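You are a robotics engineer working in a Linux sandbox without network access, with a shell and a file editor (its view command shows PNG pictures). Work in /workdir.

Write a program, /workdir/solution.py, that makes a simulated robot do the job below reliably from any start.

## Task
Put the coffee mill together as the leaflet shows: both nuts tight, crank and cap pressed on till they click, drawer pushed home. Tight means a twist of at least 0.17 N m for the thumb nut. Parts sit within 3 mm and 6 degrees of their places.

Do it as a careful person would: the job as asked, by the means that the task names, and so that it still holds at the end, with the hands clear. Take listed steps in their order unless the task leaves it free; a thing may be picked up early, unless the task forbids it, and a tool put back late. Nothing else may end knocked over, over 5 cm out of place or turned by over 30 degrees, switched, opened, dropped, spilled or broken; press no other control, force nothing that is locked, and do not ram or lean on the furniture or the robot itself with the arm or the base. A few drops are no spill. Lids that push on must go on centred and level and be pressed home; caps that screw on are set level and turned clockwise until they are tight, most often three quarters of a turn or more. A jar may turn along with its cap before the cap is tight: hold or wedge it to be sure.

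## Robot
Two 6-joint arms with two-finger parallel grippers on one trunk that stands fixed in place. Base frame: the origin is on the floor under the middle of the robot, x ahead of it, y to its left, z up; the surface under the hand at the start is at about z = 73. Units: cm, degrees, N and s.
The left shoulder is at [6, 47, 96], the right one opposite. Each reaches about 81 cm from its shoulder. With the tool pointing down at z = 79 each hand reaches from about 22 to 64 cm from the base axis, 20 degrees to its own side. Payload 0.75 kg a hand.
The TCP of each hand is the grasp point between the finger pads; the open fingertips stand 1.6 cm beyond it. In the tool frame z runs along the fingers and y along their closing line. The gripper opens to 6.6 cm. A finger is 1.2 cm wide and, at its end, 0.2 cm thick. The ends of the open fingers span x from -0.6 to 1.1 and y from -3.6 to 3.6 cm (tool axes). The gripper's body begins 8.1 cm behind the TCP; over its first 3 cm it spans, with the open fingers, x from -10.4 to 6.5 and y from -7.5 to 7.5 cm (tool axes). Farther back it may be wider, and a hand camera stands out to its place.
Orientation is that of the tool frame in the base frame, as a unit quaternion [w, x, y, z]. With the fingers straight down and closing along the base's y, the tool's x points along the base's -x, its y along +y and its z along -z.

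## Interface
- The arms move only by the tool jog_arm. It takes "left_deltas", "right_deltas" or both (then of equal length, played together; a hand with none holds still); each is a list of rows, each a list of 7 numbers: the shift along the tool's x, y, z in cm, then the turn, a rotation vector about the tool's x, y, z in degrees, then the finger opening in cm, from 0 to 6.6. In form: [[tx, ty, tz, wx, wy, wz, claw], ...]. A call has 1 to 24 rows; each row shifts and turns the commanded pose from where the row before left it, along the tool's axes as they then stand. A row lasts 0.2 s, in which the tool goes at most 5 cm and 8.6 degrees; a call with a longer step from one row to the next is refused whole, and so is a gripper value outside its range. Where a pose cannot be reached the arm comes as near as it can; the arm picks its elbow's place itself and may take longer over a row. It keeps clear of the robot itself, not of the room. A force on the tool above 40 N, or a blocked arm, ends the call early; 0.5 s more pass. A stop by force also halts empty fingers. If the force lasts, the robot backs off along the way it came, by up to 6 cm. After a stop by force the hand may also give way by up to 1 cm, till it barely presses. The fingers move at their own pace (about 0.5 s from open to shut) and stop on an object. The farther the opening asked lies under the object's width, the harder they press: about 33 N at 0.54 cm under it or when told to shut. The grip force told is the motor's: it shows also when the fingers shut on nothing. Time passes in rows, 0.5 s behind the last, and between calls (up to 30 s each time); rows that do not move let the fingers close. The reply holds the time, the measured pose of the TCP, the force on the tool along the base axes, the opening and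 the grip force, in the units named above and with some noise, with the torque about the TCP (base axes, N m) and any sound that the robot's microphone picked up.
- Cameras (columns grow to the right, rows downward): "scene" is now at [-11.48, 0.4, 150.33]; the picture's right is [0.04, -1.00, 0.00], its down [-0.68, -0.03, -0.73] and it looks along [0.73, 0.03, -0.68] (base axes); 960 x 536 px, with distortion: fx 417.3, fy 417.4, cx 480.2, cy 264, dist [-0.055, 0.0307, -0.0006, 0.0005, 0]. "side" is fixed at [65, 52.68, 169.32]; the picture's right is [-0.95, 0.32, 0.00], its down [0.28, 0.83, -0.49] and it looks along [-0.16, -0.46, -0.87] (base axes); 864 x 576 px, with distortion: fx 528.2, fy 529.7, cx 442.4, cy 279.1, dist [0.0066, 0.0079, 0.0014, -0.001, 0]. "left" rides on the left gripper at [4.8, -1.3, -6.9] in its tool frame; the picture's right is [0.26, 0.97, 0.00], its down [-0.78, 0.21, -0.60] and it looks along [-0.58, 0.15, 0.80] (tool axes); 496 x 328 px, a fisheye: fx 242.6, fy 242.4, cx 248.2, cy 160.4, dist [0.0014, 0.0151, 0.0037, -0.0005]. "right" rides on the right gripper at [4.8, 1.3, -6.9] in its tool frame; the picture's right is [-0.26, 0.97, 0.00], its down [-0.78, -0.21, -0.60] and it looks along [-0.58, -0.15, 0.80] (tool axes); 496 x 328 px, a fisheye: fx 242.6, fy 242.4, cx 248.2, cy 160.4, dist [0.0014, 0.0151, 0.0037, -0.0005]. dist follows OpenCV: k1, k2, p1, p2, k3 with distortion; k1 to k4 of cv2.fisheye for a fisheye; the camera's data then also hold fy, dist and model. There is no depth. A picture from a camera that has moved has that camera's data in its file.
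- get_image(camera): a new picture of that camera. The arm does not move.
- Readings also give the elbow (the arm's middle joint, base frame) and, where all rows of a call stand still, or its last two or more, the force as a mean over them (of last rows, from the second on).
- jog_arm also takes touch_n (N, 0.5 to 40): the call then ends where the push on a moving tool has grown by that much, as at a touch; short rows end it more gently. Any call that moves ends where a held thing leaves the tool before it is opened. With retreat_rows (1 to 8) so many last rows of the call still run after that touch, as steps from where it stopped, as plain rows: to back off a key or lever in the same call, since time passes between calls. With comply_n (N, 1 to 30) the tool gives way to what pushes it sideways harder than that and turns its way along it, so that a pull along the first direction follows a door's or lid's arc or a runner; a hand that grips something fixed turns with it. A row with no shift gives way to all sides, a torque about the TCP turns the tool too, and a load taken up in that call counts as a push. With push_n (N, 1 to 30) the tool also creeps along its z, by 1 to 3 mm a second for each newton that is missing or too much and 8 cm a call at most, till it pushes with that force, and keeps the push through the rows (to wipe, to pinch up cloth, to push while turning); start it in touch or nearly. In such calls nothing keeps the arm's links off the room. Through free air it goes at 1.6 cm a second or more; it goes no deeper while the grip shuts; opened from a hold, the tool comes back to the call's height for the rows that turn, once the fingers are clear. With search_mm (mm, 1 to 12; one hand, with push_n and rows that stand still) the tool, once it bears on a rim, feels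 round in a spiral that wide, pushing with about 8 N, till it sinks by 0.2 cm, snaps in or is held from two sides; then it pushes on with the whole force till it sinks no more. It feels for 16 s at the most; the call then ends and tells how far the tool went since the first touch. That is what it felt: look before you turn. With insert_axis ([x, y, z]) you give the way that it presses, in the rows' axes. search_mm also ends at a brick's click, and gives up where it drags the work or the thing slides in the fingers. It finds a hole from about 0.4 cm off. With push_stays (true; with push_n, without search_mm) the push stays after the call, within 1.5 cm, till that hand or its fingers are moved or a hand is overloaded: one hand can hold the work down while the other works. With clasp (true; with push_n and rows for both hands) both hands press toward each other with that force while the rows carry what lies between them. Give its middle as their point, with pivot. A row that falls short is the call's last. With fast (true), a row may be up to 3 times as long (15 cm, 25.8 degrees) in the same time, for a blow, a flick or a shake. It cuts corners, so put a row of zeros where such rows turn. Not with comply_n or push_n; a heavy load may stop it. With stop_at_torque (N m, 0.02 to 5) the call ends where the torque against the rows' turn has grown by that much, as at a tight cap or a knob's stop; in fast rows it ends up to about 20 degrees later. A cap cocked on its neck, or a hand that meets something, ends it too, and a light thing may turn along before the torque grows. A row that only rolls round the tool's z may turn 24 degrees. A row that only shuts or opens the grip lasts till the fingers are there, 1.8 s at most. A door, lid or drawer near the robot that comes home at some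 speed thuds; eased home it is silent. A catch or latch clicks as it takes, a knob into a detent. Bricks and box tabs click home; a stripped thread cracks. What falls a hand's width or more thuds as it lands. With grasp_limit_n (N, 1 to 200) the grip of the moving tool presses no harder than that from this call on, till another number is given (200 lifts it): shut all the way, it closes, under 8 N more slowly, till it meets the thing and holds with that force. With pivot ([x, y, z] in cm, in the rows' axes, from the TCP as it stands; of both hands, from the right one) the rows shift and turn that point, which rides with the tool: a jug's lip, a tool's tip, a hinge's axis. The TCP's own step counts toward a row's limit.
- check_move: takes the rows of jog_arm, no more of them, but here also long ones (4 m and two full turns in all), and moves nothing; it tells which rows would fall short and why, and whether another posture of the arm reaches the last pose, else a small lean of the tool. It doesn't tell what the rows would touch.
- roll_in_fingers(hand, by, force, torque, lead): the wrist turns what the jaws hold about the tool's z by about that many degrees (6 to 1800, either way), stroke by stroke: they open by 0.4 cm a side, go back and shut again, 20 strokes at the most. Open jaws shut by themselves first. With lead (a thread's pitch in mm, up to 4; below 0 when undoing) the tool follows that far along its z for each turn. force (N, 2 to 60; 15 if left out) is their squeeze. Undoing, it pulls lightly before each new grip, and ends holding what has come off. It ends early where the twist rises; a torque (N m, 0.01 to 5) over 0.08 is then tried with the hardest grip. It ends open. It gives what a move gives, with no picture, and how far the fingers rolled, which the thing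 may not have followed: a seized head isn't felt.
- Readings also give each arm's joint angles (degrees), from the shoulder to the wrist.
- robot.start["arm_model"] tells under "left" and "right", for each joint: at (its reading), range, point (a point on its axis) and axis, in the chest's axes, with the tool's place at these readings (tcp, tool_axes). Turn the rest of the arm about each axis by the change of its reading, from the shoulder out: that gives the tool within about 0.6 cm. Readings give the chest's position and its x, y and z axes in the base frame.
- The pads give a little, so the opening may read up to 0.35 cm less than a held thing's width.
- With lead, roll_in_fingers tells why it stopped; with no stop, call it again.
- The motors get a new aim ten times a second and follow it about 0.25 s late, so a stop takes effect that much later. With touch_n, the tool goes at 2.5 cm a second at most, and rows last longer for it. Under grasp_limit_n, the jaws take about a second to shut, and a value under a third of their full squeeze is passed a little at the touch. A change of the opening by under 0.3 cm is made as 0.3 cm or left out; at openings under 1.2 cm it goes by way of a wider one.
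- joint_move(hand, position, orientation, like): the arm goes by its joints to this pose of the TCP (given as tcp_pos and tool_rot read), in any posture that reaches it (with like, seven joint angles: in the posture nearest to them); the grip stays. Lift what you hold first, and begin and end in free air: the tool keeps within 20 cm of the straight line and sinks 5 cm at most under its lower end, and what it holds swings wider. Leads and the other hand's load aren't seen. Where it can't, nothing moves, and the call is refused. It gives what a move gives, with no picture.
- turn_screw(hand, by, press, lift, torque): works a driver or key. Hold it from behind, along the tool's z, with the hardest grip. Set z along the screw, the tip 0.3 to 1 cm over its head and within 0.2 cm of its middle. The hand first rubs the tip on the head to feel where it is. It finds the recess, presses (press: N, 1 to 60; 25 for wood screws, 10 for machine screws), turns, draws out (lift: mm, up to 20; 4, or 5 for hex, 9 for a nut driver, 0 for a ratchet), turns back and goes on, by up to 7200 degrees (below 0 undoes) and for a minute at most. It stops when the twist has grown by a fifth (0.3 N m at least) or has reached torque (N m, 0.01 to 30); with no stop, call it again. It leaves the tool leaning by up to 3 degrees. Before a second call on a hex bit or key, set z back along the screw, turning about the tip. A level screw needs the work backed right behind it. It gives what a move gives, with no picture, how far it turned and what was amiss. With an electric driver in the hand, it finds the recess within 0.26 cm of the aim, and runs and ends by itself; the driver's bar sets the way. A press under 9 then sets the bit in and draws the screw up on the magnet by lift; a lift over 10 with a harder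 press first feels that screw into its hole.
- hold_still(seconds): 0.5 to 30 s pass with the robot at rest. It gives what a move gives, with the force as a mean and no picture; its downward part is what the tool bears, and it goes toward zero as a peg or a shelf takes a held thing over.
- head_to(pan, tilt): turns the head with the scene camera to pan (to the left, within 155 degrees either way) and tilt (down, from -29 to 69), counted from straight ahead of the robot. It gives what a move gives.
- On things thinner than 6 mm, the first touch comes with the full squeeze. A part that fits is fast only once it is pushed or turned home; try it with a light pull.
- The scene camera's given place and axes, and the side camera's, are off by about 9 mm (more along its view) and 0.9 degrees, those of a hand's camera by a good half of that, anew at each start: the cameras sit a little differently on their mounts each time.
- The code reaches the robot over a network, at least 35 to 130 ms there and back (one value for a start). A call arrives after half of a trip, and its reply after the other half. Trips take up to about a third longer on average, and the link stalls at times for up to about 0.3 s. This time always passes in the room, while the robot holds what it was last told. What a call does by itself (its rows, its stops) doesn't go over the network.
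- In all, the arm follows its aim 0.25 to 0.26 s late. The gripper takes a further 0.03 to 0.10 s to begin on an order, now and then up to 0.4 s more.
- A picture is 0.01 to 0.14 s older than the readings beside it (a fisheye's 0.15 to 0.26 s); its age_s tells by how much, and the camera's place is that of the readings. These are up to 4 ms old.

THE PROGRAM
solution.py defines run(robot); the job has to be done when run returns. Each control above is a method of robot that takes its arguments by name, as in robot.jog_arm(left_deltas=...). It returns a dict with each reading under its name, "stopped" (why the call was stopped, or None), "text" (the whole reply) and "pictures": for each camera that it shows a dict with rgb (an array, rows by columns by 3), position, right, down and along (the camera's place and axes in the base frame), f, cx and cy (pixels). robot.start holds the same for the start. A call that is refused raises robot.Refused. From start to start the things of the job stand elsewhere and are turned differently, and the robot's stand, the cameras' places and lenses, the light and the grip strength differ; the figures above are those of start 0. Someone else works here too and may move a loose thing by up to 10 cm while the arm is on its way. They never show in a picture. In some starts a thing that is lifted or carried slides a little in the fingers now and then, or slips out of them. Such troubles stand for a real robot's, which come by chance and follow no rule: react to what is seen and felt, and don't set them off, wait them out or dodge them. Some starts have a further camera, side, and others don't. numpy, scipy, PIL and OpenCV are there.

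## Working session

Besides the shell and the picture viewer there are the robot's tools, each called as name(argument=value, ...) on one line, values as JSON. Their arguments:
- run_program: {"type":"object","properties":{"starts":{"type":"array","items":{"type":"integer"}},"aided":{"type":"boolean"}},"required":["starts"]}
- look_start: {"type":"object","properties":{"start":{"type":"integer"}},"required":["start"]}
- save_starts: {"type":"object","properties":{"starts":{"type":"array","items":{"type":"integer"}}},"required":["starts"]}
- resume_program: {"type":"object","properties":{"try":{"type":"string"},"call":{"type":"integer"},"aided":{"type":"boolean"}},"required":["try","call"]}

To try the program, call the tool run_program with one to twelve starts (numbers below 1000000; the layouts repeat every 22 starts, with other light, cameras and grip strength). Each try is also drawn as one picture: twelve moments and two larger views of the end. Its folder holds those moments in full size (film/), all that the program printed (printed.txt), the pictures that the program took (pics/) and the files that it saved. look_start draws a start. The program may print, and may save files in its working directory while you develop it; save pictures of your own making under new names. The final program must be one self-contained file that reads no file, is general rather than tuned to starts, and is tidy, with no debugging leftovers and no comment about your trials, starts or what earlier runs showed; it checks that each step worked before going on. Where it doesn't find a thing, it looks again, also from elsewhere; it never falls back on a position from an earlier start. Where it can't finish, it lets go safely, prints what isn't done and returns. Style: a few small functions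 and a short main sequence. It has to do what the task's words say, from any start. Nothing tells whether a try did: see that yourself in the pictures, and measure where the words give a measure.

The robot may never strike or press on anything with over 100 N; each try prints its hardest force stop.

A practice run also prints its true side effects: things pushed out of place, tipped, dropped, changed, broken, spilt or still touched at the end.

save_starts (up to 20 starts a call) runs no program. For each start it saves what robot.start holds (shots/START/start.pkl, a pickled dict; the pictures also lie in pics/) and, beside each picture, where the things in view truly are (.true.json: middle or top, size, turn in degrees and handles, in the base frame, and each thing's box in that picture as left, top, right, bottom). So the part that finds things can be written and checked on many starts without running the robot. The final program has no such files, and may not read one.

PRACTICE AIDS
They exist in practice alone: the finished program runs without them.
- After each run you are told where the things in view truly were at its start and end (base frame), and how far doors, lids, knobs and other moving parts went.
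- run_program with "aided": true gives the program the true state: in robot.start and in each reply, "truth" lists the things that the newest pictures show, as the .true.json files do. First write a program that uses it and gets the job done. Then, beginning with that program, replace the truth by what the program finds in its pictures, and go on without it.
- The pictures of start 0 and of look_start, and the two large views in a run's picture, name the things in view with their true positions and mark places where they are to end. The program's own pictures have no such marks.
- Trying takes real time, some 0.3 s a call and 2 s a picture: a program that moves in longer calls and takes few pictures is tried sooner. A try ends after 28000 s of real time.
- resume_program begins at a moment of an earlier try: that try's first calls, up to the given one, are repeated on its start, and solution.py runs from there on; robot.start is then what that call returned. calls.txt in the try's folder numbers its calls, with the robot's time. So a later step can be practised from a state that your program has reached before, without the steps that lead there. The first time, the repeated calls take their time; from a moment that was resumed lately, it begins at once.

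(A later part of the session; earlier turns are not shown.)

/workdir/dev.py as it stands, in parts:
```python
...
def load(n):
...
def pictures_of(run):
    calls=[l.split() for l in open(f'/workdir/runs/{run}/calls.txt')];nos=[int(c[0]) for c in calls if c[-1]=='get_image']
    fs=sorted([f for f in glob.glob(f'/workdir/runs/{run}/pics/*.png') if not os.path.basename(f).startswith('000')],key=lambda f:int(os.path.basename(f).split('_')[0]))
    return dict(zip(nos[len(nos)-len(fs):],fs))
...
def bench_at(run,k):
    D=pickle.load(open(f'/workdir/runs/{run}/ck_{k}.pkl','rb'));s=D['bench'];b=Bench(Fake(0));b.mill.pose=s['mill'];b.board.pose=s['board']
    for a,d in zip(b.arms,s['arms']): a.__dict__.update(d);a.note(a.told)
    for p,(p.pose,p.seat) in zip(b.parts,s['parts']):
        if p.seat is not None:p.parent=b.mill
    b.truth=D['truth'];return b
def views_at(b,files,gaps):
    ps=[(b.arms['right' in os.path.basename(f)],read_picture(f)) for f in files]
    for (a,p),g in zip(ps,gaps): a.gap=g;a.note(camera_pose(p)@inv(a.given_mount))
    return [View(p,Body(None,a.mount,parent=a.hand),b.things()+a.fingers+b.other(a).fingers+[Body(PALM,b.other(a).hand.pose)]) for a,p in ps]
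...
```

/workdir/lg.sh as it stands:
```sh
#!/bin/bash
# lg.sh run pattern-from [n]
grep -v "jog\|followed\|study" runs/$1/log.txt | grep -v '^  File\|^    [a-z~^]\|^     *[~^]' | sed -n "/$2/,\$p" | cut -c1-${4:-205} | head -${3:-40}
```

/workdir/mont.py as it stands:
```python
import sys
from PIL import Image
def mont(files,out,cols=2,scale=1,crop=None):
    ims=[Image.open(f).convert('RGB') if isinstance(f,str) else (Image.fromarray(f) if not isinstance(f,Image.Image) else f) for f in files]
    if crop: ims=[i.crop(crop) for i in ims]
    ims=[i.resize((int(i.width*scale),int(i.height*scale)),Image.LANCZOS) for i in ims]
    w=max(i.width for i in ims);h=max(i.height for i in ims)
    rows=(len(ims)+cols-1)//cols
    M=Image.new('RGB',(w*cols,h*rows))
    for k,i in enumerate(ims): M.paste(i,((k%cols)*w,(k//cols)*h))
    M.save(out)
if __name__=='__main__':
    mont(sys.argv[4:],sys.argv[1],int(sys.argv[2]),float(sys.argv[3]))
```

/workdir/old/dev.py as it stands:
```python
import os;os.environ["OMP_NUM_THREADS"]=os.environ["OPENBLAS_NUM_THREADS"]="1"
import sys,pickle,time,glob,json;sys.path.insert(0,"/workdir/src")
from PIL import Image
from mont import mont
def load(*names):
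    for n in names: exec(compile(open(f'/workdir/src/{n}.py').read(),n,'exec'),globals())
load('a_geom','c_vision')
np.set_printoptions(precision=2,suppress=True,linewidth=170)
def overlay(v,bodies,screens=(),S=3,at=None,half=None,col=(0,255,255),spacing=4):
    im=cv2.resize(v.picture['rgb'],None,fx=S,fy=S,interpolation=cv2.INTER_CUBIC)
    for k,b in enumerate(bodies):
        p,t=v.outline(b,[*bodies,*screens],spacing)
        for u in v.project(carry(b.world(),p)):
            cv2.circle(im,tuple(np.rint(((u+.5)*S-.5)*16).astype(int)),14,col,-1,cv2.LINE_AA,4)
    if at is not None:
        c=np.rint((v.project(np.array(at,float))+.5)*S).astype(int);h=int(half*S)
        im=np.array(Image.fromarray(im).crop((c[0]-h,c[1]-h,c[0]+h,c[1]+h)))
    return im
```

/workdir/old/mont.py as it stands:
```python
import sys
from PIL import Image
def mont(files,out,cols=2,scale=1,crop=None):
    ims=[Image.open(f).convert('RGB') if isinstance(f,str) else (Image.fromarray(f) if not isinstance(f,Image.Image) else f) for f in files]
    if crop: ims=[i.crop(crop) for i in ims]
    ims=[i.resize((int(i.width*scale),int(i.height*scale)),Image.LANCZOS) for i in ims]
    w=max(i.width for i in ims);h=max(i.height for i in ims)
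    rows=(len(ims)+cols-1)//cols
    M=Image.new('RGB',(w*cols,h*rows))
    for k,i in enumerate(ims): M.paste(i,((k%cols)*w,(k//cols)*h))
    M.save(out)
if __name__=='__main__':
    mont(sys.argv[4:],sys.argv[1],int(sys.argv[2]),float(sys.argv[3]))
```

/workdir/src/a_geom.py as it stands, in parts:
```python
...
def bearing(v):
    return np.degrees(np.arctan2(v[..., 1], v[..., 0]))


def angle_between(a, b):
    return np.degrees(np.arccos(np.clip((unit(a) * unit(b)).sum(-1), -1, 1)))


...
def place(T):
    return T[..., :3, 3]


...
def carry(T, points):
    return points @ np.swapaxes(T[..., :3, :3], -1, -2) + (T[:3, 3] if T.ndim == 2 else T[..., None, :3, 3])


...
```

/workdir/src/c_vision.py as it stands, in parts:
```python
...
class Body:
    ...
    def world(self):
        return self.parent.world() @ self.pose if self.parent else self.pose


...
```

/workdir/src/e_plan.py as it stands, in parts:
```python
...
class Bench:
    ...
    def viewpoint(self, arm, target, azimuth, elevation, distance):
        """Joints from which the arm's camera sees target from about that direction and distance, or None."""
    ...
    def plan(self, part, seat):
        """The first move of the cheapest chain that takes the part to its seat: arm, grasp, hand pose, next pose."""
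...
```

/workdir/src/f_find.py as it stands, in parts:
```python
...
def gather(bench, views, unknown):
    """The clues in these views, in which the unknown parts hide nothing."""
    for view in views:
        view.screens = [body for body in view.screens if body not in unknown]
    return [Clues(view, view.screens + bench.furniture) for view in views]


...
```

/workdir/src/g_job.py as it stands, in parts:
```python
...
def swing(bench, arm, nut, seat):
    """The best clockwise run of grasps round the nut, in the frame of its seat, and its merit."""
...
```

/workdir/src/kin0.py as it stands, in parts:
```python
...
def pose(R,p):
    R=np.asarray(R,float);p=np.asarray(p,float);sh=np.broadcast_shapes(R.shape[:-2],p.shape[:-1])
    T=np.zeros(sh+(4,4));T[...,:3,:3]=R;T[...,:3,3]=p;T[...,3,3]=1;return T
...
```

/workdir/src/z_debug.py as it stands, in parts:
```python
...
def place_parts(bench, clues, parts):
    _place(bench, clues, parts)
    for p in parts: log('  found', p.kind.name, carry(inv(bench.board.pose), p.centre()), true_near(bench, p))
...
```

View /workdir/v/a.jpg

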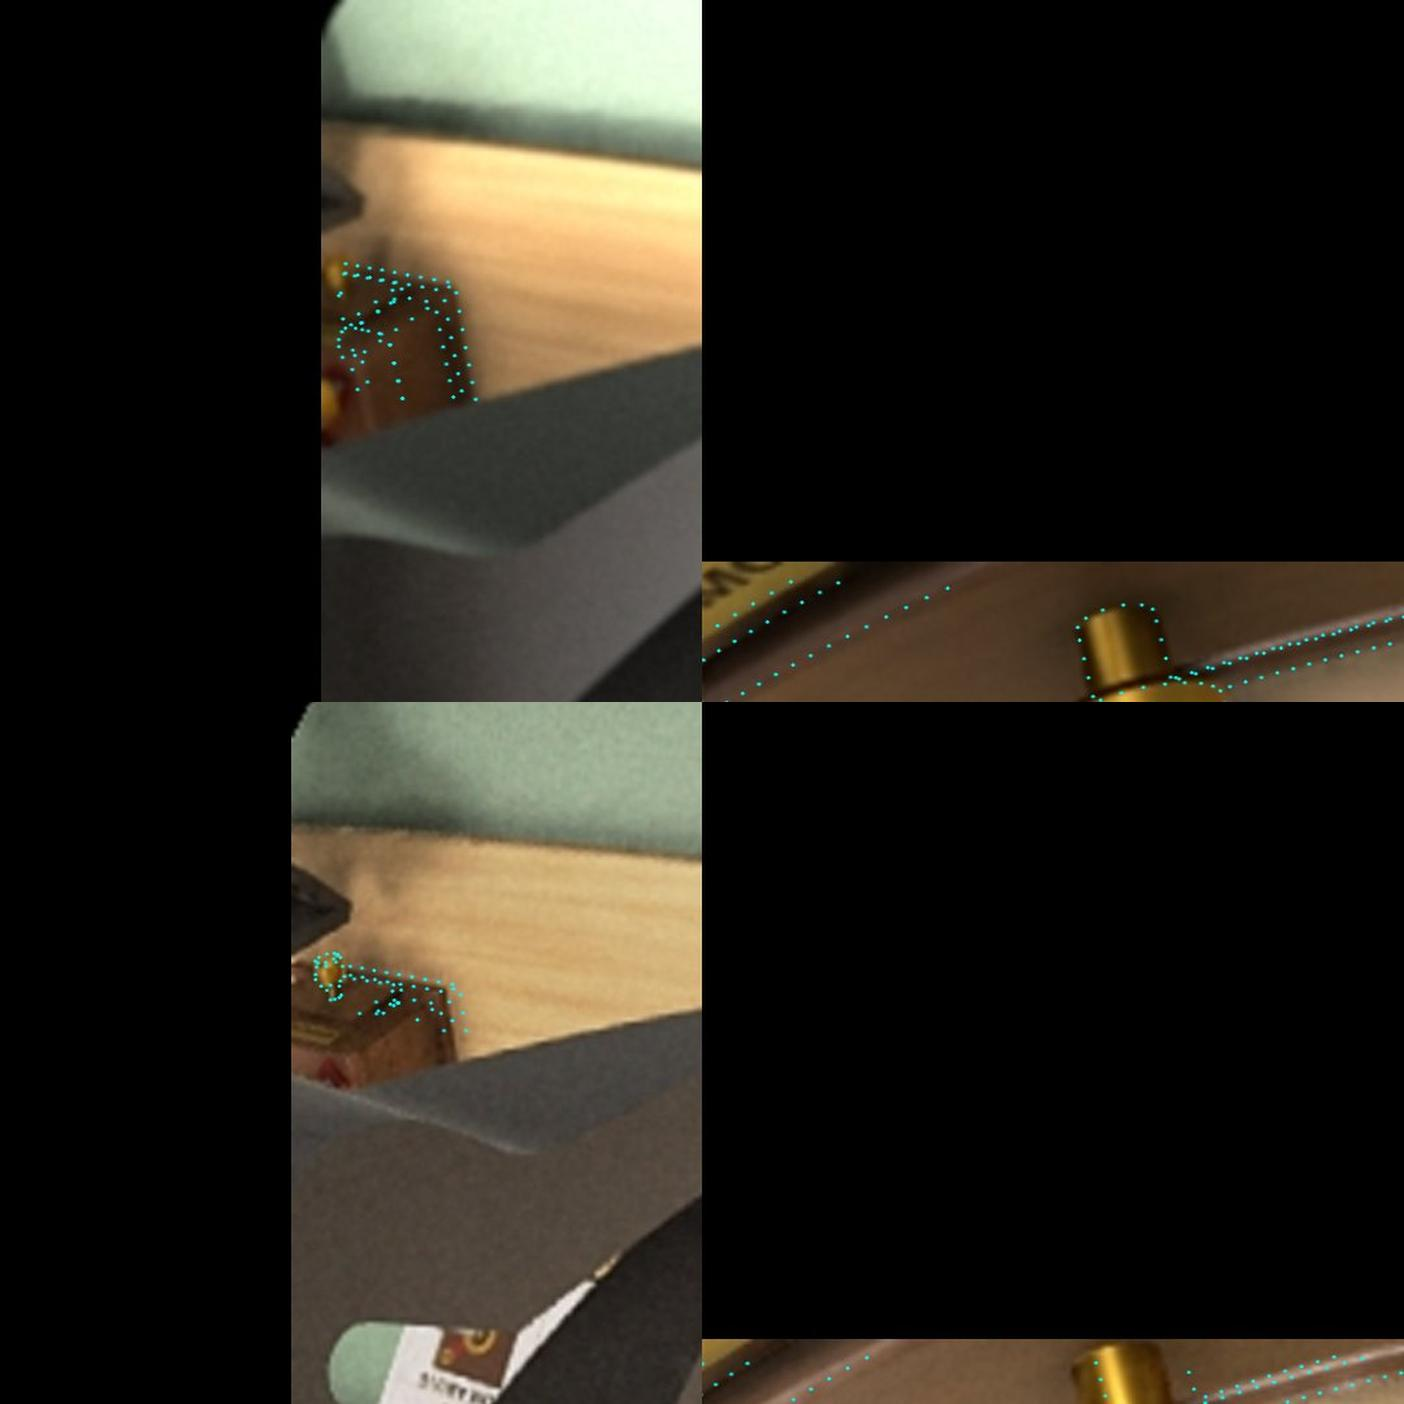

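```bash
cd /workdir; for n in 1 2 4 5 6 7 9; do echo "== $n"; ./lg.sh 036_start$n "CHECKPOINT 9 " 400 200 | sed '/CHECKPOINT 10/q' | grep "pick\|TROUBLE\|press_home\|sits" | head -12; done; grep -A32 "> press_home" runs/036_start4/log.txt | head -40 | cut -c1-190
```

```text
== 1
 678 1317  128 > pick left mill crank tilt 31 az -130 v depth 0.45
 685 1325  128 TROUBLE in pick the mill crank is not where it was
 685 1325  128 TROUBLE in fetch the mill crank is not where it was
 696 1341  132 > pick left mill crank tilt 39 az -0 ^ depth 0.90
 735 1388  135 > pick right mill crank tilt 31 az 148 ^ depth 0.45
 783 1455  139 > press_home 
 801 1483  139   sits mill crank True [ 0.01 -0.11  0.17  1.16  1.08 -4.15] sup 0.55 235 true [-0.2 -3.9 17. ] tilt 1 yaw -95.0 err [-0.    0.   -0.01]
== 2
 637 1270  107 > pick left mill crank tilt 42 az 18 v depth 0.45
 687 1342  111 > press_home 
 706 1375  111   sits mill crank True [-0.01 -0.12  0.18  1.07  1.65 -1.58] sup 0.56 319 true [-0. -4. 17.] tilt 2 yaw -92.0 err [-0.04  0.08 -0.  ]
== 4
 609 1249  109 > pick left mill crank tilt 45 az -130 ^ depth 0.45
 648 1296  112 > pick right mill crank tilt 37 az 137 ^ depth 0.45
 669 1316  113 TROUBLE in insert the mill crank sits badly in the fingers
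 693 1346  116 > pick right mill crank tilt 37 az 164 ^ depth 0.45
 746 1412  120 > press_home 
 833 1553  122 TROUBLE in press_home the mill crank did not click
 856 1586  125 > pick right mill crank tilt 37 az 166 ^ depth 0.45
 875 1601  126 TROUBLE in insert the mill crank sits badly in the fingers
 897 1627  129 > pick right mill crank tilt 37 az 163 ^ depth 0.45
 916 1642  129 TROUBLE in insert the mill crank sits badly in the fingers
 939 1667  132 > pick right mill crank tilt 37 az 164 ^ depth 0.45
 961 1684  133 TROUBLE in insert the mill crank sits badly in the fingers
== 5
 714 1367  135 > pick left mill crank tilt 46 az -77 ^ depth 0.45
 753 1413  138 > pick right mill crank tilt 37 az 133 ^ depth 0.45
 799 1470  142 > press_home 
 889 1615  144 TROUBLE in press_home the mill crank did not click
 916 1655  146 > pick right mill crank tilt 36 az 172 ^ depth 0.45
 936 1670  147 TROUBLE in insert the mill crank sits badly in the fingers
 962 1697  149 > pick right mill crank tilt 37 az 166 ^ depth 0.45
 976 1710  150 TROUBLE in insert the mill crank sits badly in the fingers
1003 1738  152 > pick right mill crank tilt 36 az 166 ^ depth 0.45
1025 1757  152 TROUBLE in insert the mill crank sits badly in the fingers
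1051 1784  155 > pick right mill crank tilt 37 az 165 ^ depth 0.45
1101 1847  159 > press_home 
== 6
 636 1241  104 > pick left mill crank tilt 41 az 30 v depth 0.45
 680 1305  108 > press_home 
 698 1335  108   sits mill crank True [ 0.03  0.01  0.17  1.5  -1.67 -0.1 ] sup 0.48 349 true [ 0.  -3.7 17. ] tilt 1 yaw -91.0 err [-0.02 -0.1  -0.04]
== 7
 704 1384  131 > pick left mill crank tilt 25 az -2 v depth 0.45
 740 1427  135 > pick right mill crank tilt 42 az 91 ^ depth 0.45
 784 1473  138 > pick right mill crank tilt 37 az 92 ^ depth 0.45
 833 1534  142 > press_home 
 853 1563  143   sits mill crank True [-0.   -0.09  0.19  0.6   1.92 -0.05] sup 0.47 347 true [ 0.  -3.8 17. ] tilt 1 yaw -90.0 err [ 0.05 -0.08  0.04]
== 9
 635 1274  109 > pick left mill crank tilt 24 az 20 ^ depth 0.45
 649 1292  110 TROUBLE in set_down the mill crank sits badly in the fingers
 649 1292  110 TROUBLE in fetch the mill crank sits badly in the fingers
 652 1296  110 TROUBLE in set_down the mill crank sits badly in the fingers
 652 1296  110 TROUBLE in recover the mill crank sits badly in the fingers
<run_path>.Trouble: the mill crank sits badly in the fingers
<run_path>.Trouble: the mill crank sits badly in the fingers
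 746 1412  120 > press_home 
 747 1415  120    jog r 1 claw 0.0  pos [55.39, -0.14, 92.13] F [4.4, 3.8, 5.7] M [0.06, -0.1, -0.04] gap 1.89 33.1 
 748 1416  120    jog r 1 claw 0.0  pos [55.35, -0.18, 92.14] F [-14.2, -10.7, 1.2] M [0.3, -0.03, -0.09] gap 1.89 32.6 
 749 1418  120    jog r 1 claw 0.0  pos [55.35, -0.12, 92.13] F [-14.0, -10.6, 2.7] M [0.31, -0.02, -0.06] gap 1.89 33.3 
 750 1419  120    jog r 1 claw 0.0  pos [55.44, -0.03, 92.12] F [6.5, 5.3, 9.7] M [-0.13, 0.34, 0.18] gap 1.89 33.3 
 751 1421  120    jog r 1 claw 0.0  pos [55.43, -0.11, 92.09] F [-0.9, 0.3, 9.7] M [0.22, -0.11, -0.09] gap 1.89 33.1 
 752 1423  120    jog r 1 claw 0.0  pos [55.37, -0.26, 92.1] F [-10.1, -6.0, 7.8] M [0.34, -0.03, -0.15] gap 1.89 33.1 
 753 1424  120    jog r 1 claw 0.0  pos [55.42, -0.17, 92.08] F [-6.9, -4.7, 10.0] M [0.01, 0.44, 0.09] gap 1.89 33.2 
 754 1426  120    jog r 1 claw 0.0  pos [55.45, -0.12, 92.07] F [-5.9, -5.1, 10.5] M [-0.06, 0.4, 0.13] gap 1.89 33.0 
 755 1428  120    jog r 1 claw 0.0  pos [55.45, -0.03, 92.06] F [-1.6, -1.7, 10.8] M [0.13, -0.04, -0.04] gap 1.93 32.7 
 756 1429  120    jog r 1 claw 0.0  pos [55.44, -0.16, 92.05] F [-10.3, -7.8, 11.9] M [0.36, 0.05, -0.07] gap 1.89 32.5 
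 757 1431  120    jog r 1 claw 0.0  pos [55.46, -0.16, 92.04] F [5.1, 4.2, 15.6] M [-0.02, 0.33, 0.15] gap 1.89 32.6 
 758 1433  120    jog r 1 claw 0.0  pos [55.49, -0.12, 92.02] F [-2.1, -0.8, 16.3] M [0.35, 0.14, -0.02] gap 1.89 33.3 
 759 1434  120    jog r 1 claw 0.0  pos [55.39, -0.23, 91.99] F [-9.0, -7.5, 13.5] M [0.46, 0.09, -0.07] gap 1.89 33.5 
 760 1436  120    jog r 1 claw 0.0  pos [55.42, -0.18, 91.97] F [4.4, 4.6, 17.2] M [-0.05, 0.3, 0.09] gap 1.89 33.0 
 761 1437  120    jog r 1 claw 0.0  pos [55.42, -0.18, 91.96] F [-9.3, -6.5, 16.2] M [0.11, 0.04, -0.01] gap 1.89 33.3 
 762 1439  120    jog r 1 claw 0.0  pos [55.47, -0.14, 91.9] F [-1.9, -0.8, 18.0] M [0.21, -0.11, -0.05] gap 1.93 32.8 
 763 1441  120    jog r 1 claw 0.0  pos [55.5, -0.12, 91.87] F [9.4, 7.0, 24.4] M [-0.07, 0.31, 0.15] gap 1.89 33.1 
 764 1442  120    jog r 1 claw 0.0  pos [55.46, -0.16, 91.87] F [-4.7, -2.5, 20.4] M [0.49, -0.02, -0.15] gap 1.89 32.5 
 765 1444  120    jog r 1 claw 0.0  pos [55.44, -0.16, 91.86] F [1.9, 1.4, 22.5] M [0.37, 0.36, 0.07] gap 1.89 33.1 
 766 1445  120    jog r 1 claw 0.0  pos [55.38, -0.19, 91.85] F [-13.4, -8.5, 19.7] M [0.54, 0.05, -0.17] gap 1.89 32.7 
 767 1447  120    jog r 1 claw 0.0  pos [55.4, -0.16, 91.84] F [5.4, 4.1, 26.7] M [0.04, 0.38, 0.11] gap 1.89 32.8 
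 768 1448  120    jog r 1 claw 0.0  pos [55.52, -0.1, 91.81] F [10.1, 6.5, 31.2] M [-0.09, 0.47, 0.22] gap 1.93 32.8 
 769 1450  120    jog r 1 claw 0.0  pos [55.51, -0.12, 91.82] F [-8.3, -5.4, 24.6] M [0.39, 0.04, -0.06] gap 1.93 33.2 
 770 1451  120    jog r 1 claw 0.0  pos [55.48, -0.15, 91.83] F [-8.5, -4.6, 23.8] M [0.53, 0.05, -0.16] gap 1.93 32.8 
 771 1453  120    jog r 3 claw 0.0  pos [55.41, -0.14, 91.99] F [-10.7, -8.5, -3.0] M [0.23, -0.09, -0.09] gap 1.89 33.1 
 772 1454  120   study mill crank sup 0.54 moved [ 0.08 -0.   -0.09 -0.19  1.85 -0.34] gap 1.89
 773 1455  121   measure mill crank off [ 0.11  0.11  0.32  1.86 -1.45  0.36] sup 0.49 box 0.61 lean [-0.    0.82] mill [-0.04 -0.01  0.28] true [ 0.1 -3.5 17.3] tilt 0 yaw -90.0 err [-0.01 
 774 1458  121    jog r 1 claw 0.0  pos [55.46, -0.15, 92.1] F [-15.7, -12.2, -1.5] M [0.17, -0.1, -0.05] gap 1.89 32.8 
 775 1459  121    jog r 1 claw 0.0  pos [55.4, -0.08, 92.01] F [-10.7, -8.6, -0.1] M [0.16, -0.04, -0.03] gap 1.89 32.5 
 775 1459  121   eased False 2 [-0.11 -0.11 -0.32] left [-0.06 -0.17 -0.32 -0.81  0.61 -0.09]
 776 1461  121    jog r 1 claw 0.0  pos [55.49, 0.04, 91.97] F [3.9, 3.7, 5.8] M [0.0, -0.05, 0.03] gap 1.89 33.0 
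 777 1463  121    jog r 1 claw 0.0  pos [55.49, 0.02, 91.96] F [3.5, 1.5, 6.0] M [0.13, -0.16, -0.06] gap 1.89 33.2 
```

```bash
cd /workdir; for n in 1 2 6 7; do echo "== $n"; grep -B4 -h "snap\|click" runs/036_start$n/log.txt | grep jog | sed 's/claw.*pos/pos/; s/M \[.*gap/gap/' | cut -c1-210 | awk '{print}' | tail -10; grep "sits" runs/036_start$n/log.txt | cut -c16-170; done; ./lg.sh 036_start4 "> press_home" 9 200
```

```text
== 1
 791 1469  139    jog r 1 pos [55.18, -5.1, 91.84] F [3.6, 3.1, 18.8] gap 1.86 32.8 
 792 1471  139    jog r 1 pos [55.19, -5.11, 91.84] F [-7.3, -5.2, 15.5] gap 1.86 32.9 
 793 1473  139    jog r 1 pos [55.2, -5.1, 91.84] F [-7.0, -6.6, 15.9] gap 1.86 33.1 
 794 1474  139    jog r 1 pos [55.24, -5.08, 91.84] F [3.9, 2.2, 20.9] gap 1.86 33.3 
 795 1476  139    jog r 1 pos [55.19, -5.13, 91.74] F [-3.9, -3.1, 19.9] gap 1.86 32.6 !!['heard: snap']
 853 1551  145    jog r 1 pos [55.56, -5.54, 93.19] F [1.7, 0.8, 7.2] gap 1.68 33.2 
 854 1553  145    jog r 1 pos [55.59, -5.58, 93.08] F [0.2, -1.3, 8.7] gap 1.68 33.1 !!['heard: snap']
  sits burr spindle True [   0.08    0.01    0.07    0.85   -0.65 -179.91] sup 0.66 243 true [ 0.1  0.1 12.6] tilt 0 yaw -146.0 err [-0.07 -0.06  0.05]
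  sits burr ring True [  0.12  -0.13   0.03  -0.2    0.11 -12.01] sup 0.66 275 true [ 0.1 -0.1  9.1] tilt 0 yaw 53.0 err [ 0.02 -0.02  0.03]
  sits bean hopper True [ 0.09  0.03  0.1   0.03 -0.21 -0.26] sup 0.71 487 true [ 0.1  0.  10.3] tilt 0 yaw -45.0 err [-0.02  0.03  0.1 ]
  sits thumb nut True [ -0.05   0.01   0.05   1.28  -0.01 -84.43] sup 0.70 125 true [-4.4  4.4  9.4] tilt 0 yaw -106.0 err [-0.13  0.02  0.05]
  sits thumb nut True [ 0.02  0.05  0.02  0.51 -0.08 47.89] sup 0.68 114 true [ 4.4 -4.4  9.4] tilt 0 yaw -98.0 err [0.08 0.03 0.02]
  sits hopper lid True [   0.03   -0.04    0.03   -0.21    0.19 -108.14] sup 0.73 200 true [-0.   0.  13.2] tilt 0 yaw 111.0 err [ 0.03 -0.04  0.09]
  sits setting collar True [   0.     -0.08    0.06   -0.03   -0.13 -144.07] sup 0.77 159 true [ 0.  -0.1 14.7] tilt 0 yaw -130.0 err [0.   0.03 0.07]
  sits mill crank True [ 0.01 -0.11  0.17  1.16  1.08 -4.15] sup 0.55 235 true [-0.2 -3.9 17. ] tilt 1 yaw -95.0 err [-0.    0.   -0.01]
  sits spindle cap True [  0.03  -0.11   0.06   0.47   1.46 -95.93] sup 0.74 90 true [ 0.  -0.2 17.5] tilt 1 yaw -162.0 err [ 0.04  0.07 -0.  ]
  sits grounds drawer False [-0.33 -0.14  0.17 -0.68  1.24  0.93] sup 0.46 178 true [-2.7  0.1  2.9] tilt 0 yaw -92.0 err [-0.26 -0.31  0.3 ]
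== 2
 696 1357  111    jog l 1 pos [55.74, -0.38, 91.61] F [7.1, -3.5, 18.1] gap 1.86 33.0 
 697 1359  111    jog l 1 pos [55.74, -0.38, 91.6] F [2.1, -1.1, 17.2] gap 1.86 32.9 
 698 1360  111    jog l 1 pos [55.71, -0.35, 91.59] F [-6.7, 6.0, 16.7] gap 1.86 33.0 
 699 1362  111    jog l 1 pos [55.71, -0.34, 91.59] F [1.2, 1.1, 18.3] gap 1.86 32.5 
 700 1364  111    jog l 1 pos [55.63, -0.27, 91.51] F [-4.0, 4.7, 19.7] gap 1.86 33.2 !!['heard: snap']
 763 1454  117    jog r 1 pos [55.58, -0.04, 92.48] F [-0.5, 0.2, 8.5] gap 1.68 33.5 
 764 1456  117    jog r 1 pos [55.58, 0.02, 92.4] F [2.8, 3.1, 10.7] gap 1.68 33.0 !!['heard: snap']
  sits burr spindle True [  0.02   0.07   0.04   0.19  -0.04 -60.13] sup 0.59 176 true [ 0.   0.  12.6] tilt 0 yaw 113.0 err [0.01 0.06 0.02]
  sits burr ring True [ 0.17 -0.11  0.04 -0.42  0.2  48.07] sup 0.68 250 true [ 0.1 -0.1  9.1] tilt 0 yaw -36.0 err [ 0.07 -0.01  0.04]
  sits bean hopper True [   0.04    0.02    0.1     0.38    0.   -179.8 ] sup 0.75 424 true [ 0.1  0.  10.3] tilt 0 yaw -45.0 err [-0.07  0.02  0.1 ]
  sits thumb nut True [  -0.     -0.04    0.05    0.86   -0.13 -119.16] sup 0.70 144 true [-4.4  4.4  9.4] tilt 0 yaw -68.0 err [-0.05 -0.    0.05]
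  sits thumb nut True [  0.04  -0.01   0.05  -0.16   0.62 -72.71] sup 0.63 152 true [ 4.5 -4.3  9.4] tilt 0 yaw -169.0 err [ 0.01 -0.13  0.05]
  sits hopper lid True [   0.03   -0.03    0.06    0.28    0.07 -107.95] sup 0.77 175 true [ 0.1  0.  13.2] tilt 0 yaw 49.0 err [-0.07 -0.03  0.12]
  sits setting collar True [  0.05   0.01   0.02   0.13  -0.08 -84.  ] sup 0.75 167 true [ 0.1  0.1 14.7] tilt 0 yaw -118.0 err [-0.05 -0.09  0.03]
  sits mill crank True [-0.01 -0.12  0.18  1.07  1.65 -1.58] sup 0.56 319 true [-0. -4. 17.] tilt 2 yaw -92.0 err [-0.04  0.08 -0.  ]
  sits spindle cap True [  0.01  -0.17   0.07   1.04   0.69 -72.55] sup 0.72 100 true [ 0.  -0.2 17.5] tilt 1 yaw -77.0 err [0.01 0.01 0.01]
TROUBLE in set_down the grounds drawer sits badly in the fingers
TROUBLE in recover the grounds drawer sits badly in the fingers
le(f"the {part.kind.name} sits badly in the fingers")
ble: the grounds drawer sits badly in the fingers
== 6
 688 1320  108    jog l 1 pos [54.46, 0.16, 91.5] F [-1.7, 1.8, 16.6] gap 1.85 32.7 
 689 1321  108    jog l 1 pos [54.48, 0.13, 91.49] F [2.5, -0.8, 16.9] gap 1.85 32.9 
 690 1322  108    jog l 1 pos [54.48, 0.13, 91.48] F [1.8, 1.1, 17.4] gap 1.85 33.2 
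 691 1324  108    jog l 1 pos [54.46, 0.13, 91.48] F [8.7, -6.7, 19.7] gap 1.85 33.3 
 692 1326  108    jog l 1 pos [54.45, 0.22, 91.39] F [0.7, 0.2, 18.9] gap 1.85 32.8 !!['heard: snap']
 758 1425  115    jog r 1 pos [54.09, 1.34, 93.46] F [2.0, 4.3, 7.6] gap 1.67 33.0 
 759 1427  115    jog r 1 pos [54.12, 1.35, 93.47] F [1.6, 1.8, 10.5] gap 1.67 33.1 
 760 1429  115    jog r 1 pos [54.07, 1.34, 93.35] F [4.9, 6.5, 11.7] gap 1.67 32.9 !!['heard: snap']
  sits burr spindle True [  -0.06    0.07    0.08   -0.19    0.55 -144.07] sup 0.57 242 true [ 0.   0.1 12.6] tilt 0 yaw -134.0 err [-0.04 -0.06  0.06]
  sits burr ring True [  -0.04   -0.12    0.06   -0.34   -0.2  -155.82] sup 0.63 291 true [ 0.  -0.1  9.1] tilt 0 yaw -62.0 err [-0.04 -0.01  0.06]
  sits bean hopper True [ 0.02  0.1   0.09  0.29 -0.39  0.13] sup 0.69 490 true [ 0.   0.1 10.3] tilt 0 yaw -45.0 err [ 0.   -0.02  0.09]
  sits thumb nut True [   0.05   -0.02    0.02    0.11    0.57 -156.26] sup 0.57 114 true [-4.5  4.4  9.4] tilt 0 yaw 144.0 err [0.11 0.02 0.02]
  sits thumb nut True [  0.05   0.01   0.06  -0.06   0.19 -24.05] sup 0.69 105 true [ 4.4 -4.3  9.4] tilt 0 yaw 125.0 err [ 0.09 -0.13  0.05]
  sits hopper lid True [ -0.09  -0.     0.01   0.1   -0.05 131.78] sup 0.75 188 true [ 0.   0.1 13.2] tilt 0 yaw -123.0 err [-0.09 -0.1   0.07]
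  sits setting collar True [ -0.01   0.01   0.04   0.12  -0.18 -24.07] sup 0.74 163 true [ 0.1  0.1 14.7] tilt 0 yaw -177.0 err [-0.12 -0.09  0.05]
  sits mill crank True [ 0.03  0.01  0.17  1.5  -1.67 -0.1 ] sup 0.48 349 true [ 0.  -3.7 17. ] tilt 1 yaw -91.0 err [-0.02 -0.1  -0.04]
  sits spindle cap True [ -0.03  -0.02   0.1    1.73  -0.16 -72.1 ] sup 0.64 96 true [ 0.  -0.1 17.5] tilt 1 yaw -84.0 err [-0.05  0.06  0.04]
  sits grounds drawer True [-0.17 -0.02  0.16  0.4  -0.04 -0.13] sup 0.56 195 true [-2.8  0.1  2.9] tilt 0 yaw -90.0 err [-0.05 -0.12  0.16]
== 7
 843 1551  143    jog r 1 pos [55.36, -5.43, 91.76] F [-3.1, -1.7, 14.0] gap 1.85 31.3 
 844 1552  143    jog r 1 pos [55.36, -5.44, 91.75] F [-0.3, -0.9, 16.5] gap 1.85 31.3 
 845 1553  143    jog r 1 pos [55.33, -5.41, 91.75] F [-8.1, -5.0, 17.1] gap 1.85 31.4 
 846 1554  143    jog r 1 pos [55.36, -5.39, 91.73] F [-3.6, -1.8, 20.5] gap 1.85 31.0 
 847 1556  143    jog r 1 pos [55.41, -5.34, 91.61] F [7.0, 3.2, 22.2] gap 1.88 31.0 !!['heard: snap']
 911 1646  149    jog r 1 pos [54.21, -4.03, 92.99] F [2.2, 3.2, 7.3] gap 1.68 30.8 
 912 1647  149    jog r 1 pos [54.23, -4.02, 92.97] F [-0.2, 2.3, 7.5] gap 1.68 30.9 
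 913 1649  149    jog r 1 pos [54.22, -4.06, 92.86] F [0.9, 1.0, 10.1] gap 1.68 31.1 !!['heard: snap']
  sits burr spindle True [-0.   -0.07  0.07 -0.48 -0.19 24.19] sup 0.58 241 true [ 0.  -0.1 12.6] tilt 0 yaw 31.0 err [-0.03  0.06  0.05]
  sits burr ring True [ 0.14 -0.15  0.03 -0.26 -0.36 11.8 ] sup 0.57 289 true [ 0.1 -0.2  9.1] tilt 0 yaw -133.0 err [0.03 0.05 0.03]
  sits bean hopper True [   0.02    0.11    0.1     0.34    0.66 -179.98] sup 0.69 515 true [ 0.   0.1 10.3] tilt 0 yaw -45.0 err [ 0.01 -0.01  0.1 ]
  sits thumb nut True [  0.    -0.     0.04   0.06  -0.96 156.27] sup 0.67 150 true [-4.4  4.4  9.4] tilt 0 yaw -141.0 err [-0.04  0.03  0.04]
  sits thumb nut True [ -0.02   0.     0.01  -0.4   -0.97 167.98] sup 0.75 72 true [ 4.4 -4.4  9.4] tilt 0 yaw 78.0 err [ 0.02 -0.05  0.01]
  sits hopper lid True [ -0.     0.03   0.08  -0.01  -0.31 155.87] sup 0.79 212 true [ 0.   0.1 13.2] tilt 0 yaw -46.0 err [-0.01 -0.07  0.14]
  sits setting collar True [ 0.07 -0.05  0.05  0.26 -0.13 71.98] sup 0.73 158 true [ 0.1  0.  14.7] tilt 0 yaw 70.0 err [-0.03 -0.05  0.06]
  sits mill crank True [-0.   -0.09  0.19  0.6   1.92 -0.05] sup 0.47 347 true [ 0.  -3.8 17. ] tilt 1 yaw -90.0 err [ 0.05 -0.08  0.04]
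  sits spindle cap True [ -0.05  -0.11   0.1    0.    -0.64 144.35] sup 0.59 101 true [ 0.  -0.2 17.5] tilt 1 yaw 149.0 err [-0.05  0.08  0.04]
  sits grounds drawer False [-0.3  -0.13 -0.21 -0.04  2.07 -0.26] sup 0.54 174 true [-2.8  0.1  2.9] tilt 0 yaw -90.0 err [-0.1  -0.21 -0.  ]
 746 1412  120 > press_home 
 773 1455  121   measure mill crank off [ 0.11  0.11  0.32  1.86 -1.45  0.36] sup 0.49 box 0.61 lean [-0.    0.82] mill [-0.04 -0.01  0.28] true [ 0.1 -3.5 17.3] tilt 0 yaw -90.0 err [-0.01 -0.21 -0.2
 775 1459  121   eased False 2 [-0.11 -0.11 -0.32] left [-0.06 -0.17 -0.32 -0.81  0.61 -0.09]
 802 1503  121   measure mill crank off [ 0.08  0.11  0.3   2.47 -0.91  0.7 ] sup 0.49 box 0.58 lean [0.19 0.78] mill [-0.04  0.01  0.32] true [ 0.1 -3.6 17.2] tilt 0 yaw -89.0 err [ 0.   -0.13 -0.18]
 804 1507  121   eased False 2 [-0.08 -0.11 -0.3 ] left [-0.02 -0.08 -0.44 -0.66  0.03 -0.09]
 831 1549  122   measure mill crank off [0.04 0.04 0.33 0.15 0.36 1.53] sup 0.54 box 0.60 lean [0.12 0.43] mill [-0.03 -0.    0.24] true [ 0.1 -3.6 17.2] tilt 0 yaw -89.0 err [ 0.05 -0.14  0.01]
 833 1553  122   eased False 2 [-0.04 -0.04 -0.33] left [-0.04 -0.06 -0.35 -0.32  0.11 -0.53]
 833 1553  122 TROUBLE in press_home the mill crank did not click
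 833 1553  122 > recover 
```

```bash
cd /workdir; for n in 1 2 4 5 6 7; do echo "== $n"; grep "sits burr spindle" runs/036_start$n/log.txt | sed 's/.*true/true/'; grep -B3 "> press_home" runs/036_start$n/log.txt | grep "measure mill" | cut -c1-230; done; awk '/> press_home/{c++} c==2' runs/036_start5/log.txt | head -40 | sed 's/claw.*pos/pos/' | cut -c1-150
```

```text
== 1
true [ 0.1  0.1 12.6] tilt 0 yaw -146.0 err [-0.07 -0.06  0.05]
 783 1454  139   measure mill crank off [ 0.04  0.17  0.31  0.64 -0.68 -2.57] sup 0.68 box 0.81 lean [-0.03  0.49] mill [ 0.03  0.11 -0.47] true [-0.2 -3.5 17.3] tilt 1 yaw -95.0 err [ 0.09 -0.11 -0.14]
== 2
true [ 0.   0.  12.6] tilt 0 yaw 113.0 err [0.01 0.06 0.02]
 687 1342  111   measure mill crank off [ 0.05 -0.18  0.32 -1.78 -1.84 -0.69] sup 0.36 box 0.63 lean [ 0.22 -0.66] mill [ 0.31 -0.63 -0.37] true [-0.  -4.  17.1] tilt 2 yaw -92.0 err [-0.02  0.11  0.23]
== 4
true [ 0.   0.  12.6] tilt 0 yaw 21.0 err [-0.03 -0.04  0.09]
 746 1412  120   measure mill crank off [ 0.06  0.07  0.3  -0.57 -0.1   0.23] sup 0.51 box 0.61 lean [-0.29  0.19] mill [-0.06 -0.04  0.24] true [-0.1 -3.6 17.2] tilt 1 yaw -90.0 err [ 0.17 -0.08  0.03]
== 5
true [ 0.   0.  12.6] tilt 0 yaw 45.0 err [-0.04  0.03  0.1 ]
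 799 1470  141   measure mill crank off [ 0.    0.14  0.27  1.88  1.6  -0.95] sup 0.55 box 0.51 lean [-0.01  0.56] mill [ 0.03 -0.08 -0.41] true [-0.1 -3.6 17.2] tilt 1 yaw -91.0 err [ 0.08 -0.08 -0.16]
1101 1846  159   measure mill crank off [-0.09  0.19  0.29  1.43  0.84  0.31] sup 0.51 box 0.64 lean [-0.33  0.47] mill [-0.01 -0.02 -0.4 ] true [-0.2 -3.4 17.3] tilt 3 yaw -90.0 err [ 0.16 -0.22 -0.21]
== 6
true [ 0.   0.1 12.6] tilt 0 yaw -134.0 err [-0.04 -0.06  0.06]
 680 1304  108   measure mill crank off [-0.06  0.03  0.3  -0.27 -0.16 -0.03] sup 0.53 box 0.57 lean [0.08 0.14] mill [-0.2   0.02  0.09] true [-0.1 -3.6 17.2] tilt 0 yaw -91.0 err [ 0.03 -0.13  0.01]
== 7
true [ 0.  -0.1 12.6] tilt 0 yaw 31.0 err [-0.03  0.06  0.05]
 833 1534  142   measure mill crank off [-0.15  0.03  0.39  0.02  2.2  -0.31] sup 0.49 box 0.77 lean [0.33 0.2 ] mill [-0.01 -0.05  0.26] true [-0.2 -3.7 17.3] tilt 3 yaw -90.0 err [ 0.09 -0.05 -0.02]
1101 1847  159 > press_home 
1102 1849  159    jog r 1 pos [55.06, 0.03, 92.16] F [6.6, 6.2, 8.9] M [-0.11, 0.44, 0.11] gap 1.91 32.9 
1103 1850  159    jog r 1 pos [55.07, 0.03, 92.15] F [2.6, 4.0, 8.3] M [0.1, 0.12, -0.08] gap 1.91 32.5 
1104 1852  159    jog r 1 pos [55.04, -0.02, 92.15] F [4.4, 4.1, 8.7] M [0.29, -0.07, -0.13] gap 1.91 33.5 
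1105 1853  159    jog r 1 pos [55.0, -0.14, 92.16] F [-10.2, -6.8, 5.1] M [0.38, -0.05, -0.11] gap 1.91 33.2 
1106 1854  159    jog r 1 pos [54.99, -0.1, 92.16] F [-13.3, -9.7, 5.6] M [0.32, 0.06, -0.01] gap 1.91 33.1 
1107 1855  159    jog r 1 pos [55.02, -0.1, 92.15] F [-11.4, -8.2, 8.8] M [0.09, 0.27, 0.07] gap 1.91 33.2 
1108 1857  159    jog r 1 pos [55.04, -0.02, 92.14] F [-3.9, -2.3, 9.7] M [-0.13, 0.46, 0.18] gap 1.91 33.6 
1109 1859  159    jog r 1 pos [55.08, 0.02, 92.13] F [1.3, 1.0, 12.7] M [0.02, 0.21, 0.01] gap 1.91 33.0 
1110 1861  159    jog r 1 pos [55.07, 0.0, 92.11] F [-2.6, -2.0, 11.3] M [0.38, -0.05, -0.13] gap 1.91 33.3 
1111 1863  159    jog r 1 pos [55.0, -0.1, 92.11] F [10.0, 8.2, 16.0] M [0.01, 0.3, 0.1] gap 1.91 33.1 
1112 1864  159    jog r 1 pos [55.03, -0.07, 92.11] F [-10.9, -6.7, 12.7] M [0.26, 0.02, -0.11] gap 1.91 32.8 
1113 1866  159    jog r 1 pos [55.03, -0.05, 92.1] F [-9.2, -6.8, 13.0] M [0.42, 0.13, -0.05] gap 1.91 32.6 
1114 1867  159    jog r 1 pos [55.08, -0.01, 92.08] F [0.9, 0.7, 17.3] M [0.09, 0.49, 0.12] gap 1.91 33.1 
1115 1869  159    jog r 1 pos [55.13, -0.02, 92.05] F [7.0, 5.8, 20.0] M [-0.03, 0.38, 0.12] gap 1.92 32.8 
1116 1870  159    jog r 1 pos [55.05, -0.05, 92.03] F [-8.5, -5.1, 16.4] M [0.4, -0.11, -0.1] gap 1.92 33.1 
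1117 1871  159    jog r 1 pos [55.03, -0.05, 92.01] F [3.3, 2.7, 20.0] M [0.17, 0.35, 0.09] gap 1.91 33.5 
1118 1872  159    jog r 1 pos [55.07, -0.04, 91.94] F [8.7, 6.6, 24.9] M [-0.05, 0.41, 0.2] gap 1.91 32.8 
1119 1874  159    jog r 1 pos [55.05, -0.03, 91.93] F [9.1, 6.8, 25.4] M [0.05, 0.49, 0.12] gap 1.91 33.1 
1120 1875  159    jog r 1 pos [55.02, -0.06, 91.92] F [-2.6, -0.8, 22.1] M [0.44, -0.03, -0.14] gap 1.91 32.6 
1121 1876  159    jog r 1 pos [55.02, -0.06, 91.92] F [4.8, 4.7, 25.0] M [0.03, 0.28, 0.09] gap 1.91 33.2 
1122 1878  159    jog r 1 pos [55.0, -0.1, 91.92] F [-10.6, -7.2, 21.6] M [0.51, -0.07, -0.1] gap 1.91 33.2 
1123 1879  159    jog r 1 pos [55.0, -0.09, 91.91] F [3.1, 2.8, 27.8] M [0.07, 0.36, 0.12] gap 1.91 33.0 
1124 1880  159    jog r 1 pos [55.02, -0.06, 91.89] F [4.1, 3.2, 30.0] M [-0.03, 0.39, 0.17] gap 1.91 33.3 
1125 1882  159    jog r 1 pos [55.03, -0.05, 91.88] F [0.4, 0.6, 31.0] M [-0.05, 0.39, 0.16] gap 1.91 32.9 
1126 1884  159    jog r 3 pos [54.93, -0.07, 92.53] F [-9.0, -7.5, -1.5] M [0.23, -0.11, -0.08] gap 1.91 33.0 
1127 1885  159   study mill crank sup 0.61 moved [ 0.08  0.01 -0.16  0.18  0.5  -0.18] gap 1.91
1128 1887  159   measure mill crank off [-0.12  0.15  0.87 -0.44  1.1   0.98] sup 0.54 box 0.63 lean [-0.64 -0.3 ] mill [-0.02 -0.01 -0.41] true [-0.2
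1129 1890  159    jog r 1 pos [54.95, -0.13, 92.13] F [17.4, 13.7, -0.2] M [-0.21, 0.22, 0.11] gap 1.91 33.1 
1130 1892  159    jog r 1 pos [54.93, -0.19, 92.15] F [16.6, 12.5, 0.8] M [-0.01, 0.34, 0.05] gap 1.91 33.2 
1131 1893  159    jog r 1 pos [54.91, -0.18, 92.15] F [-1.2, -1.9, -0.4] M [0.01, 0.09, -0.02] gap 1.91 33.0 
1131 1893  159   eased False 3 [ 0.12 -0.15 -0.87] left [ 0.15 -0.14 -0.5  -0.31 -0.18 -0.24]
1132 1894  160    jog r 1 pos [54.93, -0.13, 92.03] F [9.2, 6.2, 5.7] M [-0.09, 0.53, 0.15] gap 1.91 33.6 
1133 1896  160    jog r 1 pos [54.94, -0.11, 92.01] F [8.9, 6.7, 6.8] M [-0.16, 0.5, 0.13] gap 1.91 32.8 
1134 1897  160    jog r 1 pos [54.95, -0.11, 91.99] F [7.7, 6.5, 8.7] M [0.09, 0.59, 0.11] gap 1.91 32.8 
1135 1899  160    jog r 1 pos [54.93, -0.13, 91.99] F [-5.8, -3.3, 5.7] M [0.39, 0.19, -0.13] gap 1.91 33.0 
1136 1900  160    jog r 1 pos [54.88, -0.14, 92.01] F [-11.7, -8.9, 4.1] M [0.44, 0.11, -0.19] gap 1.91 32.6 
1137 1902  160    jog r 1 pos [54.92, -0.11, 91.98] F [-11.9, -10.0, 7.2] M [0.1, 0.09, -0.12] gap 1.91 33.4 
1138 1903  160    jog r 1 pos [54.99, -0.04, 91.96] F [4.9, 3.1, 13.2] M [-0.1, 0.58, 0.17] gap 1.91 33.0 
1139 1905  160    jog r 1 pos [55.0, -0.04, 91.95] F [7.2, 4.2, 13.4] M [0.1, 0.62, 0.21] gap 1.91 32.8 
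```

```bash
cd /workdir; python3 - <<'E'
from dev import *
fs=[]
for run,cs in (('036_start4',(746,773,831)),('036_start7',(833,))):
    P=pictures_of(run)
    for c in cs:
        b=bench_at(run,9);V=views_at(b,[P[c-1],P[c]],[1.9,6.6])
        print(run,c,b.arms[1].q.round(0),pose:=b.arms[1].hand.pose[:3,2], angle_between(pose,-Z), bearing(pose))
        fs.append(overlay(V[1],[],S=5,at=carry(b.mill.world(),np.array([0,-1,16.])),half=50))
mont(fs,'v/a.jpg',4,1)
E
```

```text
036_start4 746 [ 37.  52.  43.  26.  54. 136.] [ 0.18  0.58 -0.8 ] 37.09474246206177 72.59020148909399
036_start4 773 [ 37.  51.  44.  27.  53. 136.] [ 0.18  0.58 -0.79] 37.58067297292416 72.63407909256486
036_start4 831 [ 38.  53.  40.  24.  56. 140.] [ 0.17  0.56 -0.81] 35.63340432042454 72.70260228468118
036_start7 833 [ 32.  49.  48.  33.  62. 113.] [ 0.05  0.59 -0.81] 36.21438425318254 85.37913776102631
```

View /workdir/v/a.jpg

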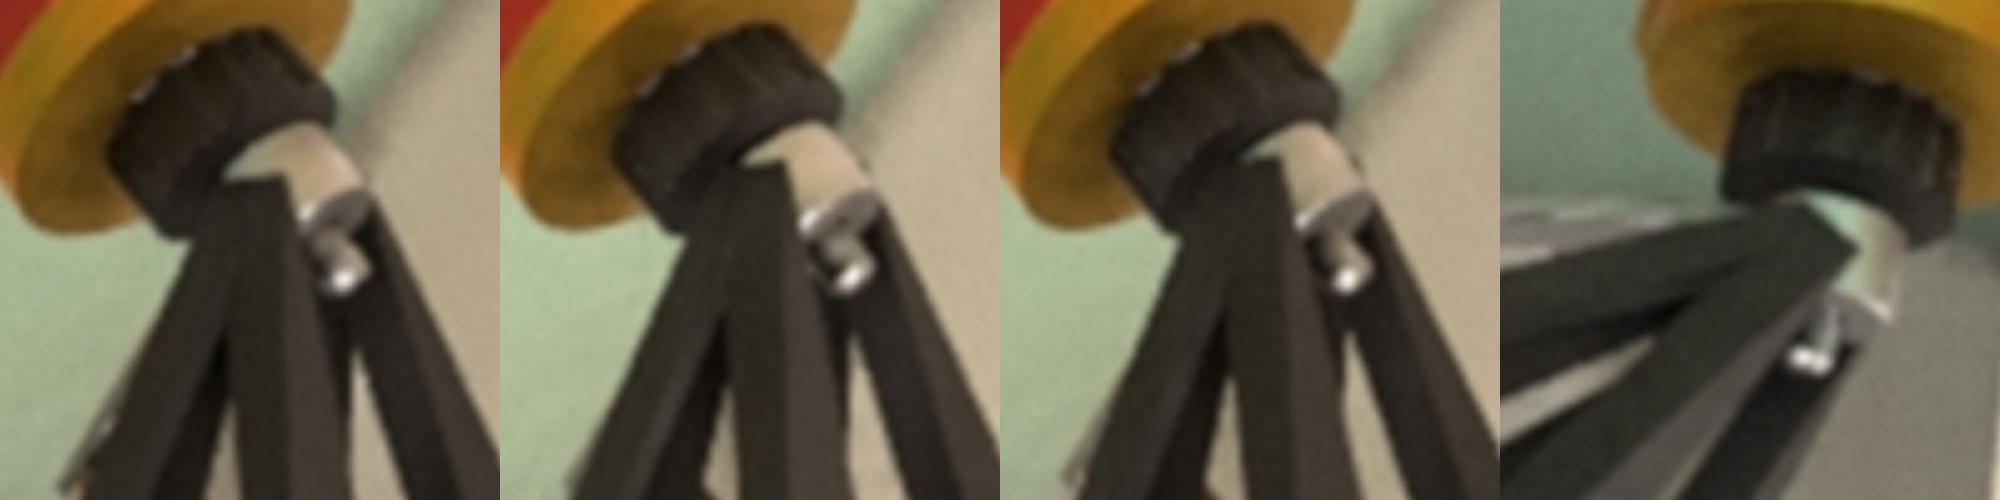

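```bash
cd /workdir; cp -r src bak/src_2030; cat > t_mem.py <<'E'
from t_f2 import *
import resource,tracemalloc
rss=lambda:resource.getrusage(0).ru_maxrss//1024
print('import',rss());b,V=load(1);print('load',rss(),len(V));tracemalloc.start()
def show(tag): print(tag,'now %d peak %d'%tuple(x//2**20 for x in tracemalloc.get_traced_memory()),'rss',rss(),'%.1fs'%time.process_time());tracemalloc.reset_peak()
idx=[i for i,v in enumerate(V) if v.tag in('over','scene')]
C=gather(b,[V[i] for i in idx],[]);show('gather %d'%len(idx))
place_parts(b,C,b.parts);show('place');del C
for p in b.parts[1:4]+b.parts[7:]:
    b.plan(p,b.mill.world()@p.goal);show('plan '+p.kind.name)
b.viewpoint(b.arms[0],place(b.mill.world())+10*Z,-40,40,15);show('viewpoint')
nut=b.parts[3];swing(b,b.arms[0],nut,nut.goal);show('swing')
E
python3 t_mem.py
```

```text
import 98
load 292 65
gather 9 now 140 peak 169 rss 471 5.7s
place now 142 peak 311 rss 626 30.3s
plan burr ring now 2 peak 142 rss 626 30.9s
plan bean hopper now 2 peak 12 rss 626 31.1s
plan thumb nut now 2 peak 77 rss 626 32.0s
plan mill crank now 2 peak 9 rss 626 33.0s
plan spindle cap now 2 peak 60 rss 626 33.4s
plan grounds drawer now 2 peak 3 rss 626 33.9s
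viewpoint now 2 peak 6 rss 626 33.9s
swing now 2 peak 10 rss 626 34.0s
```

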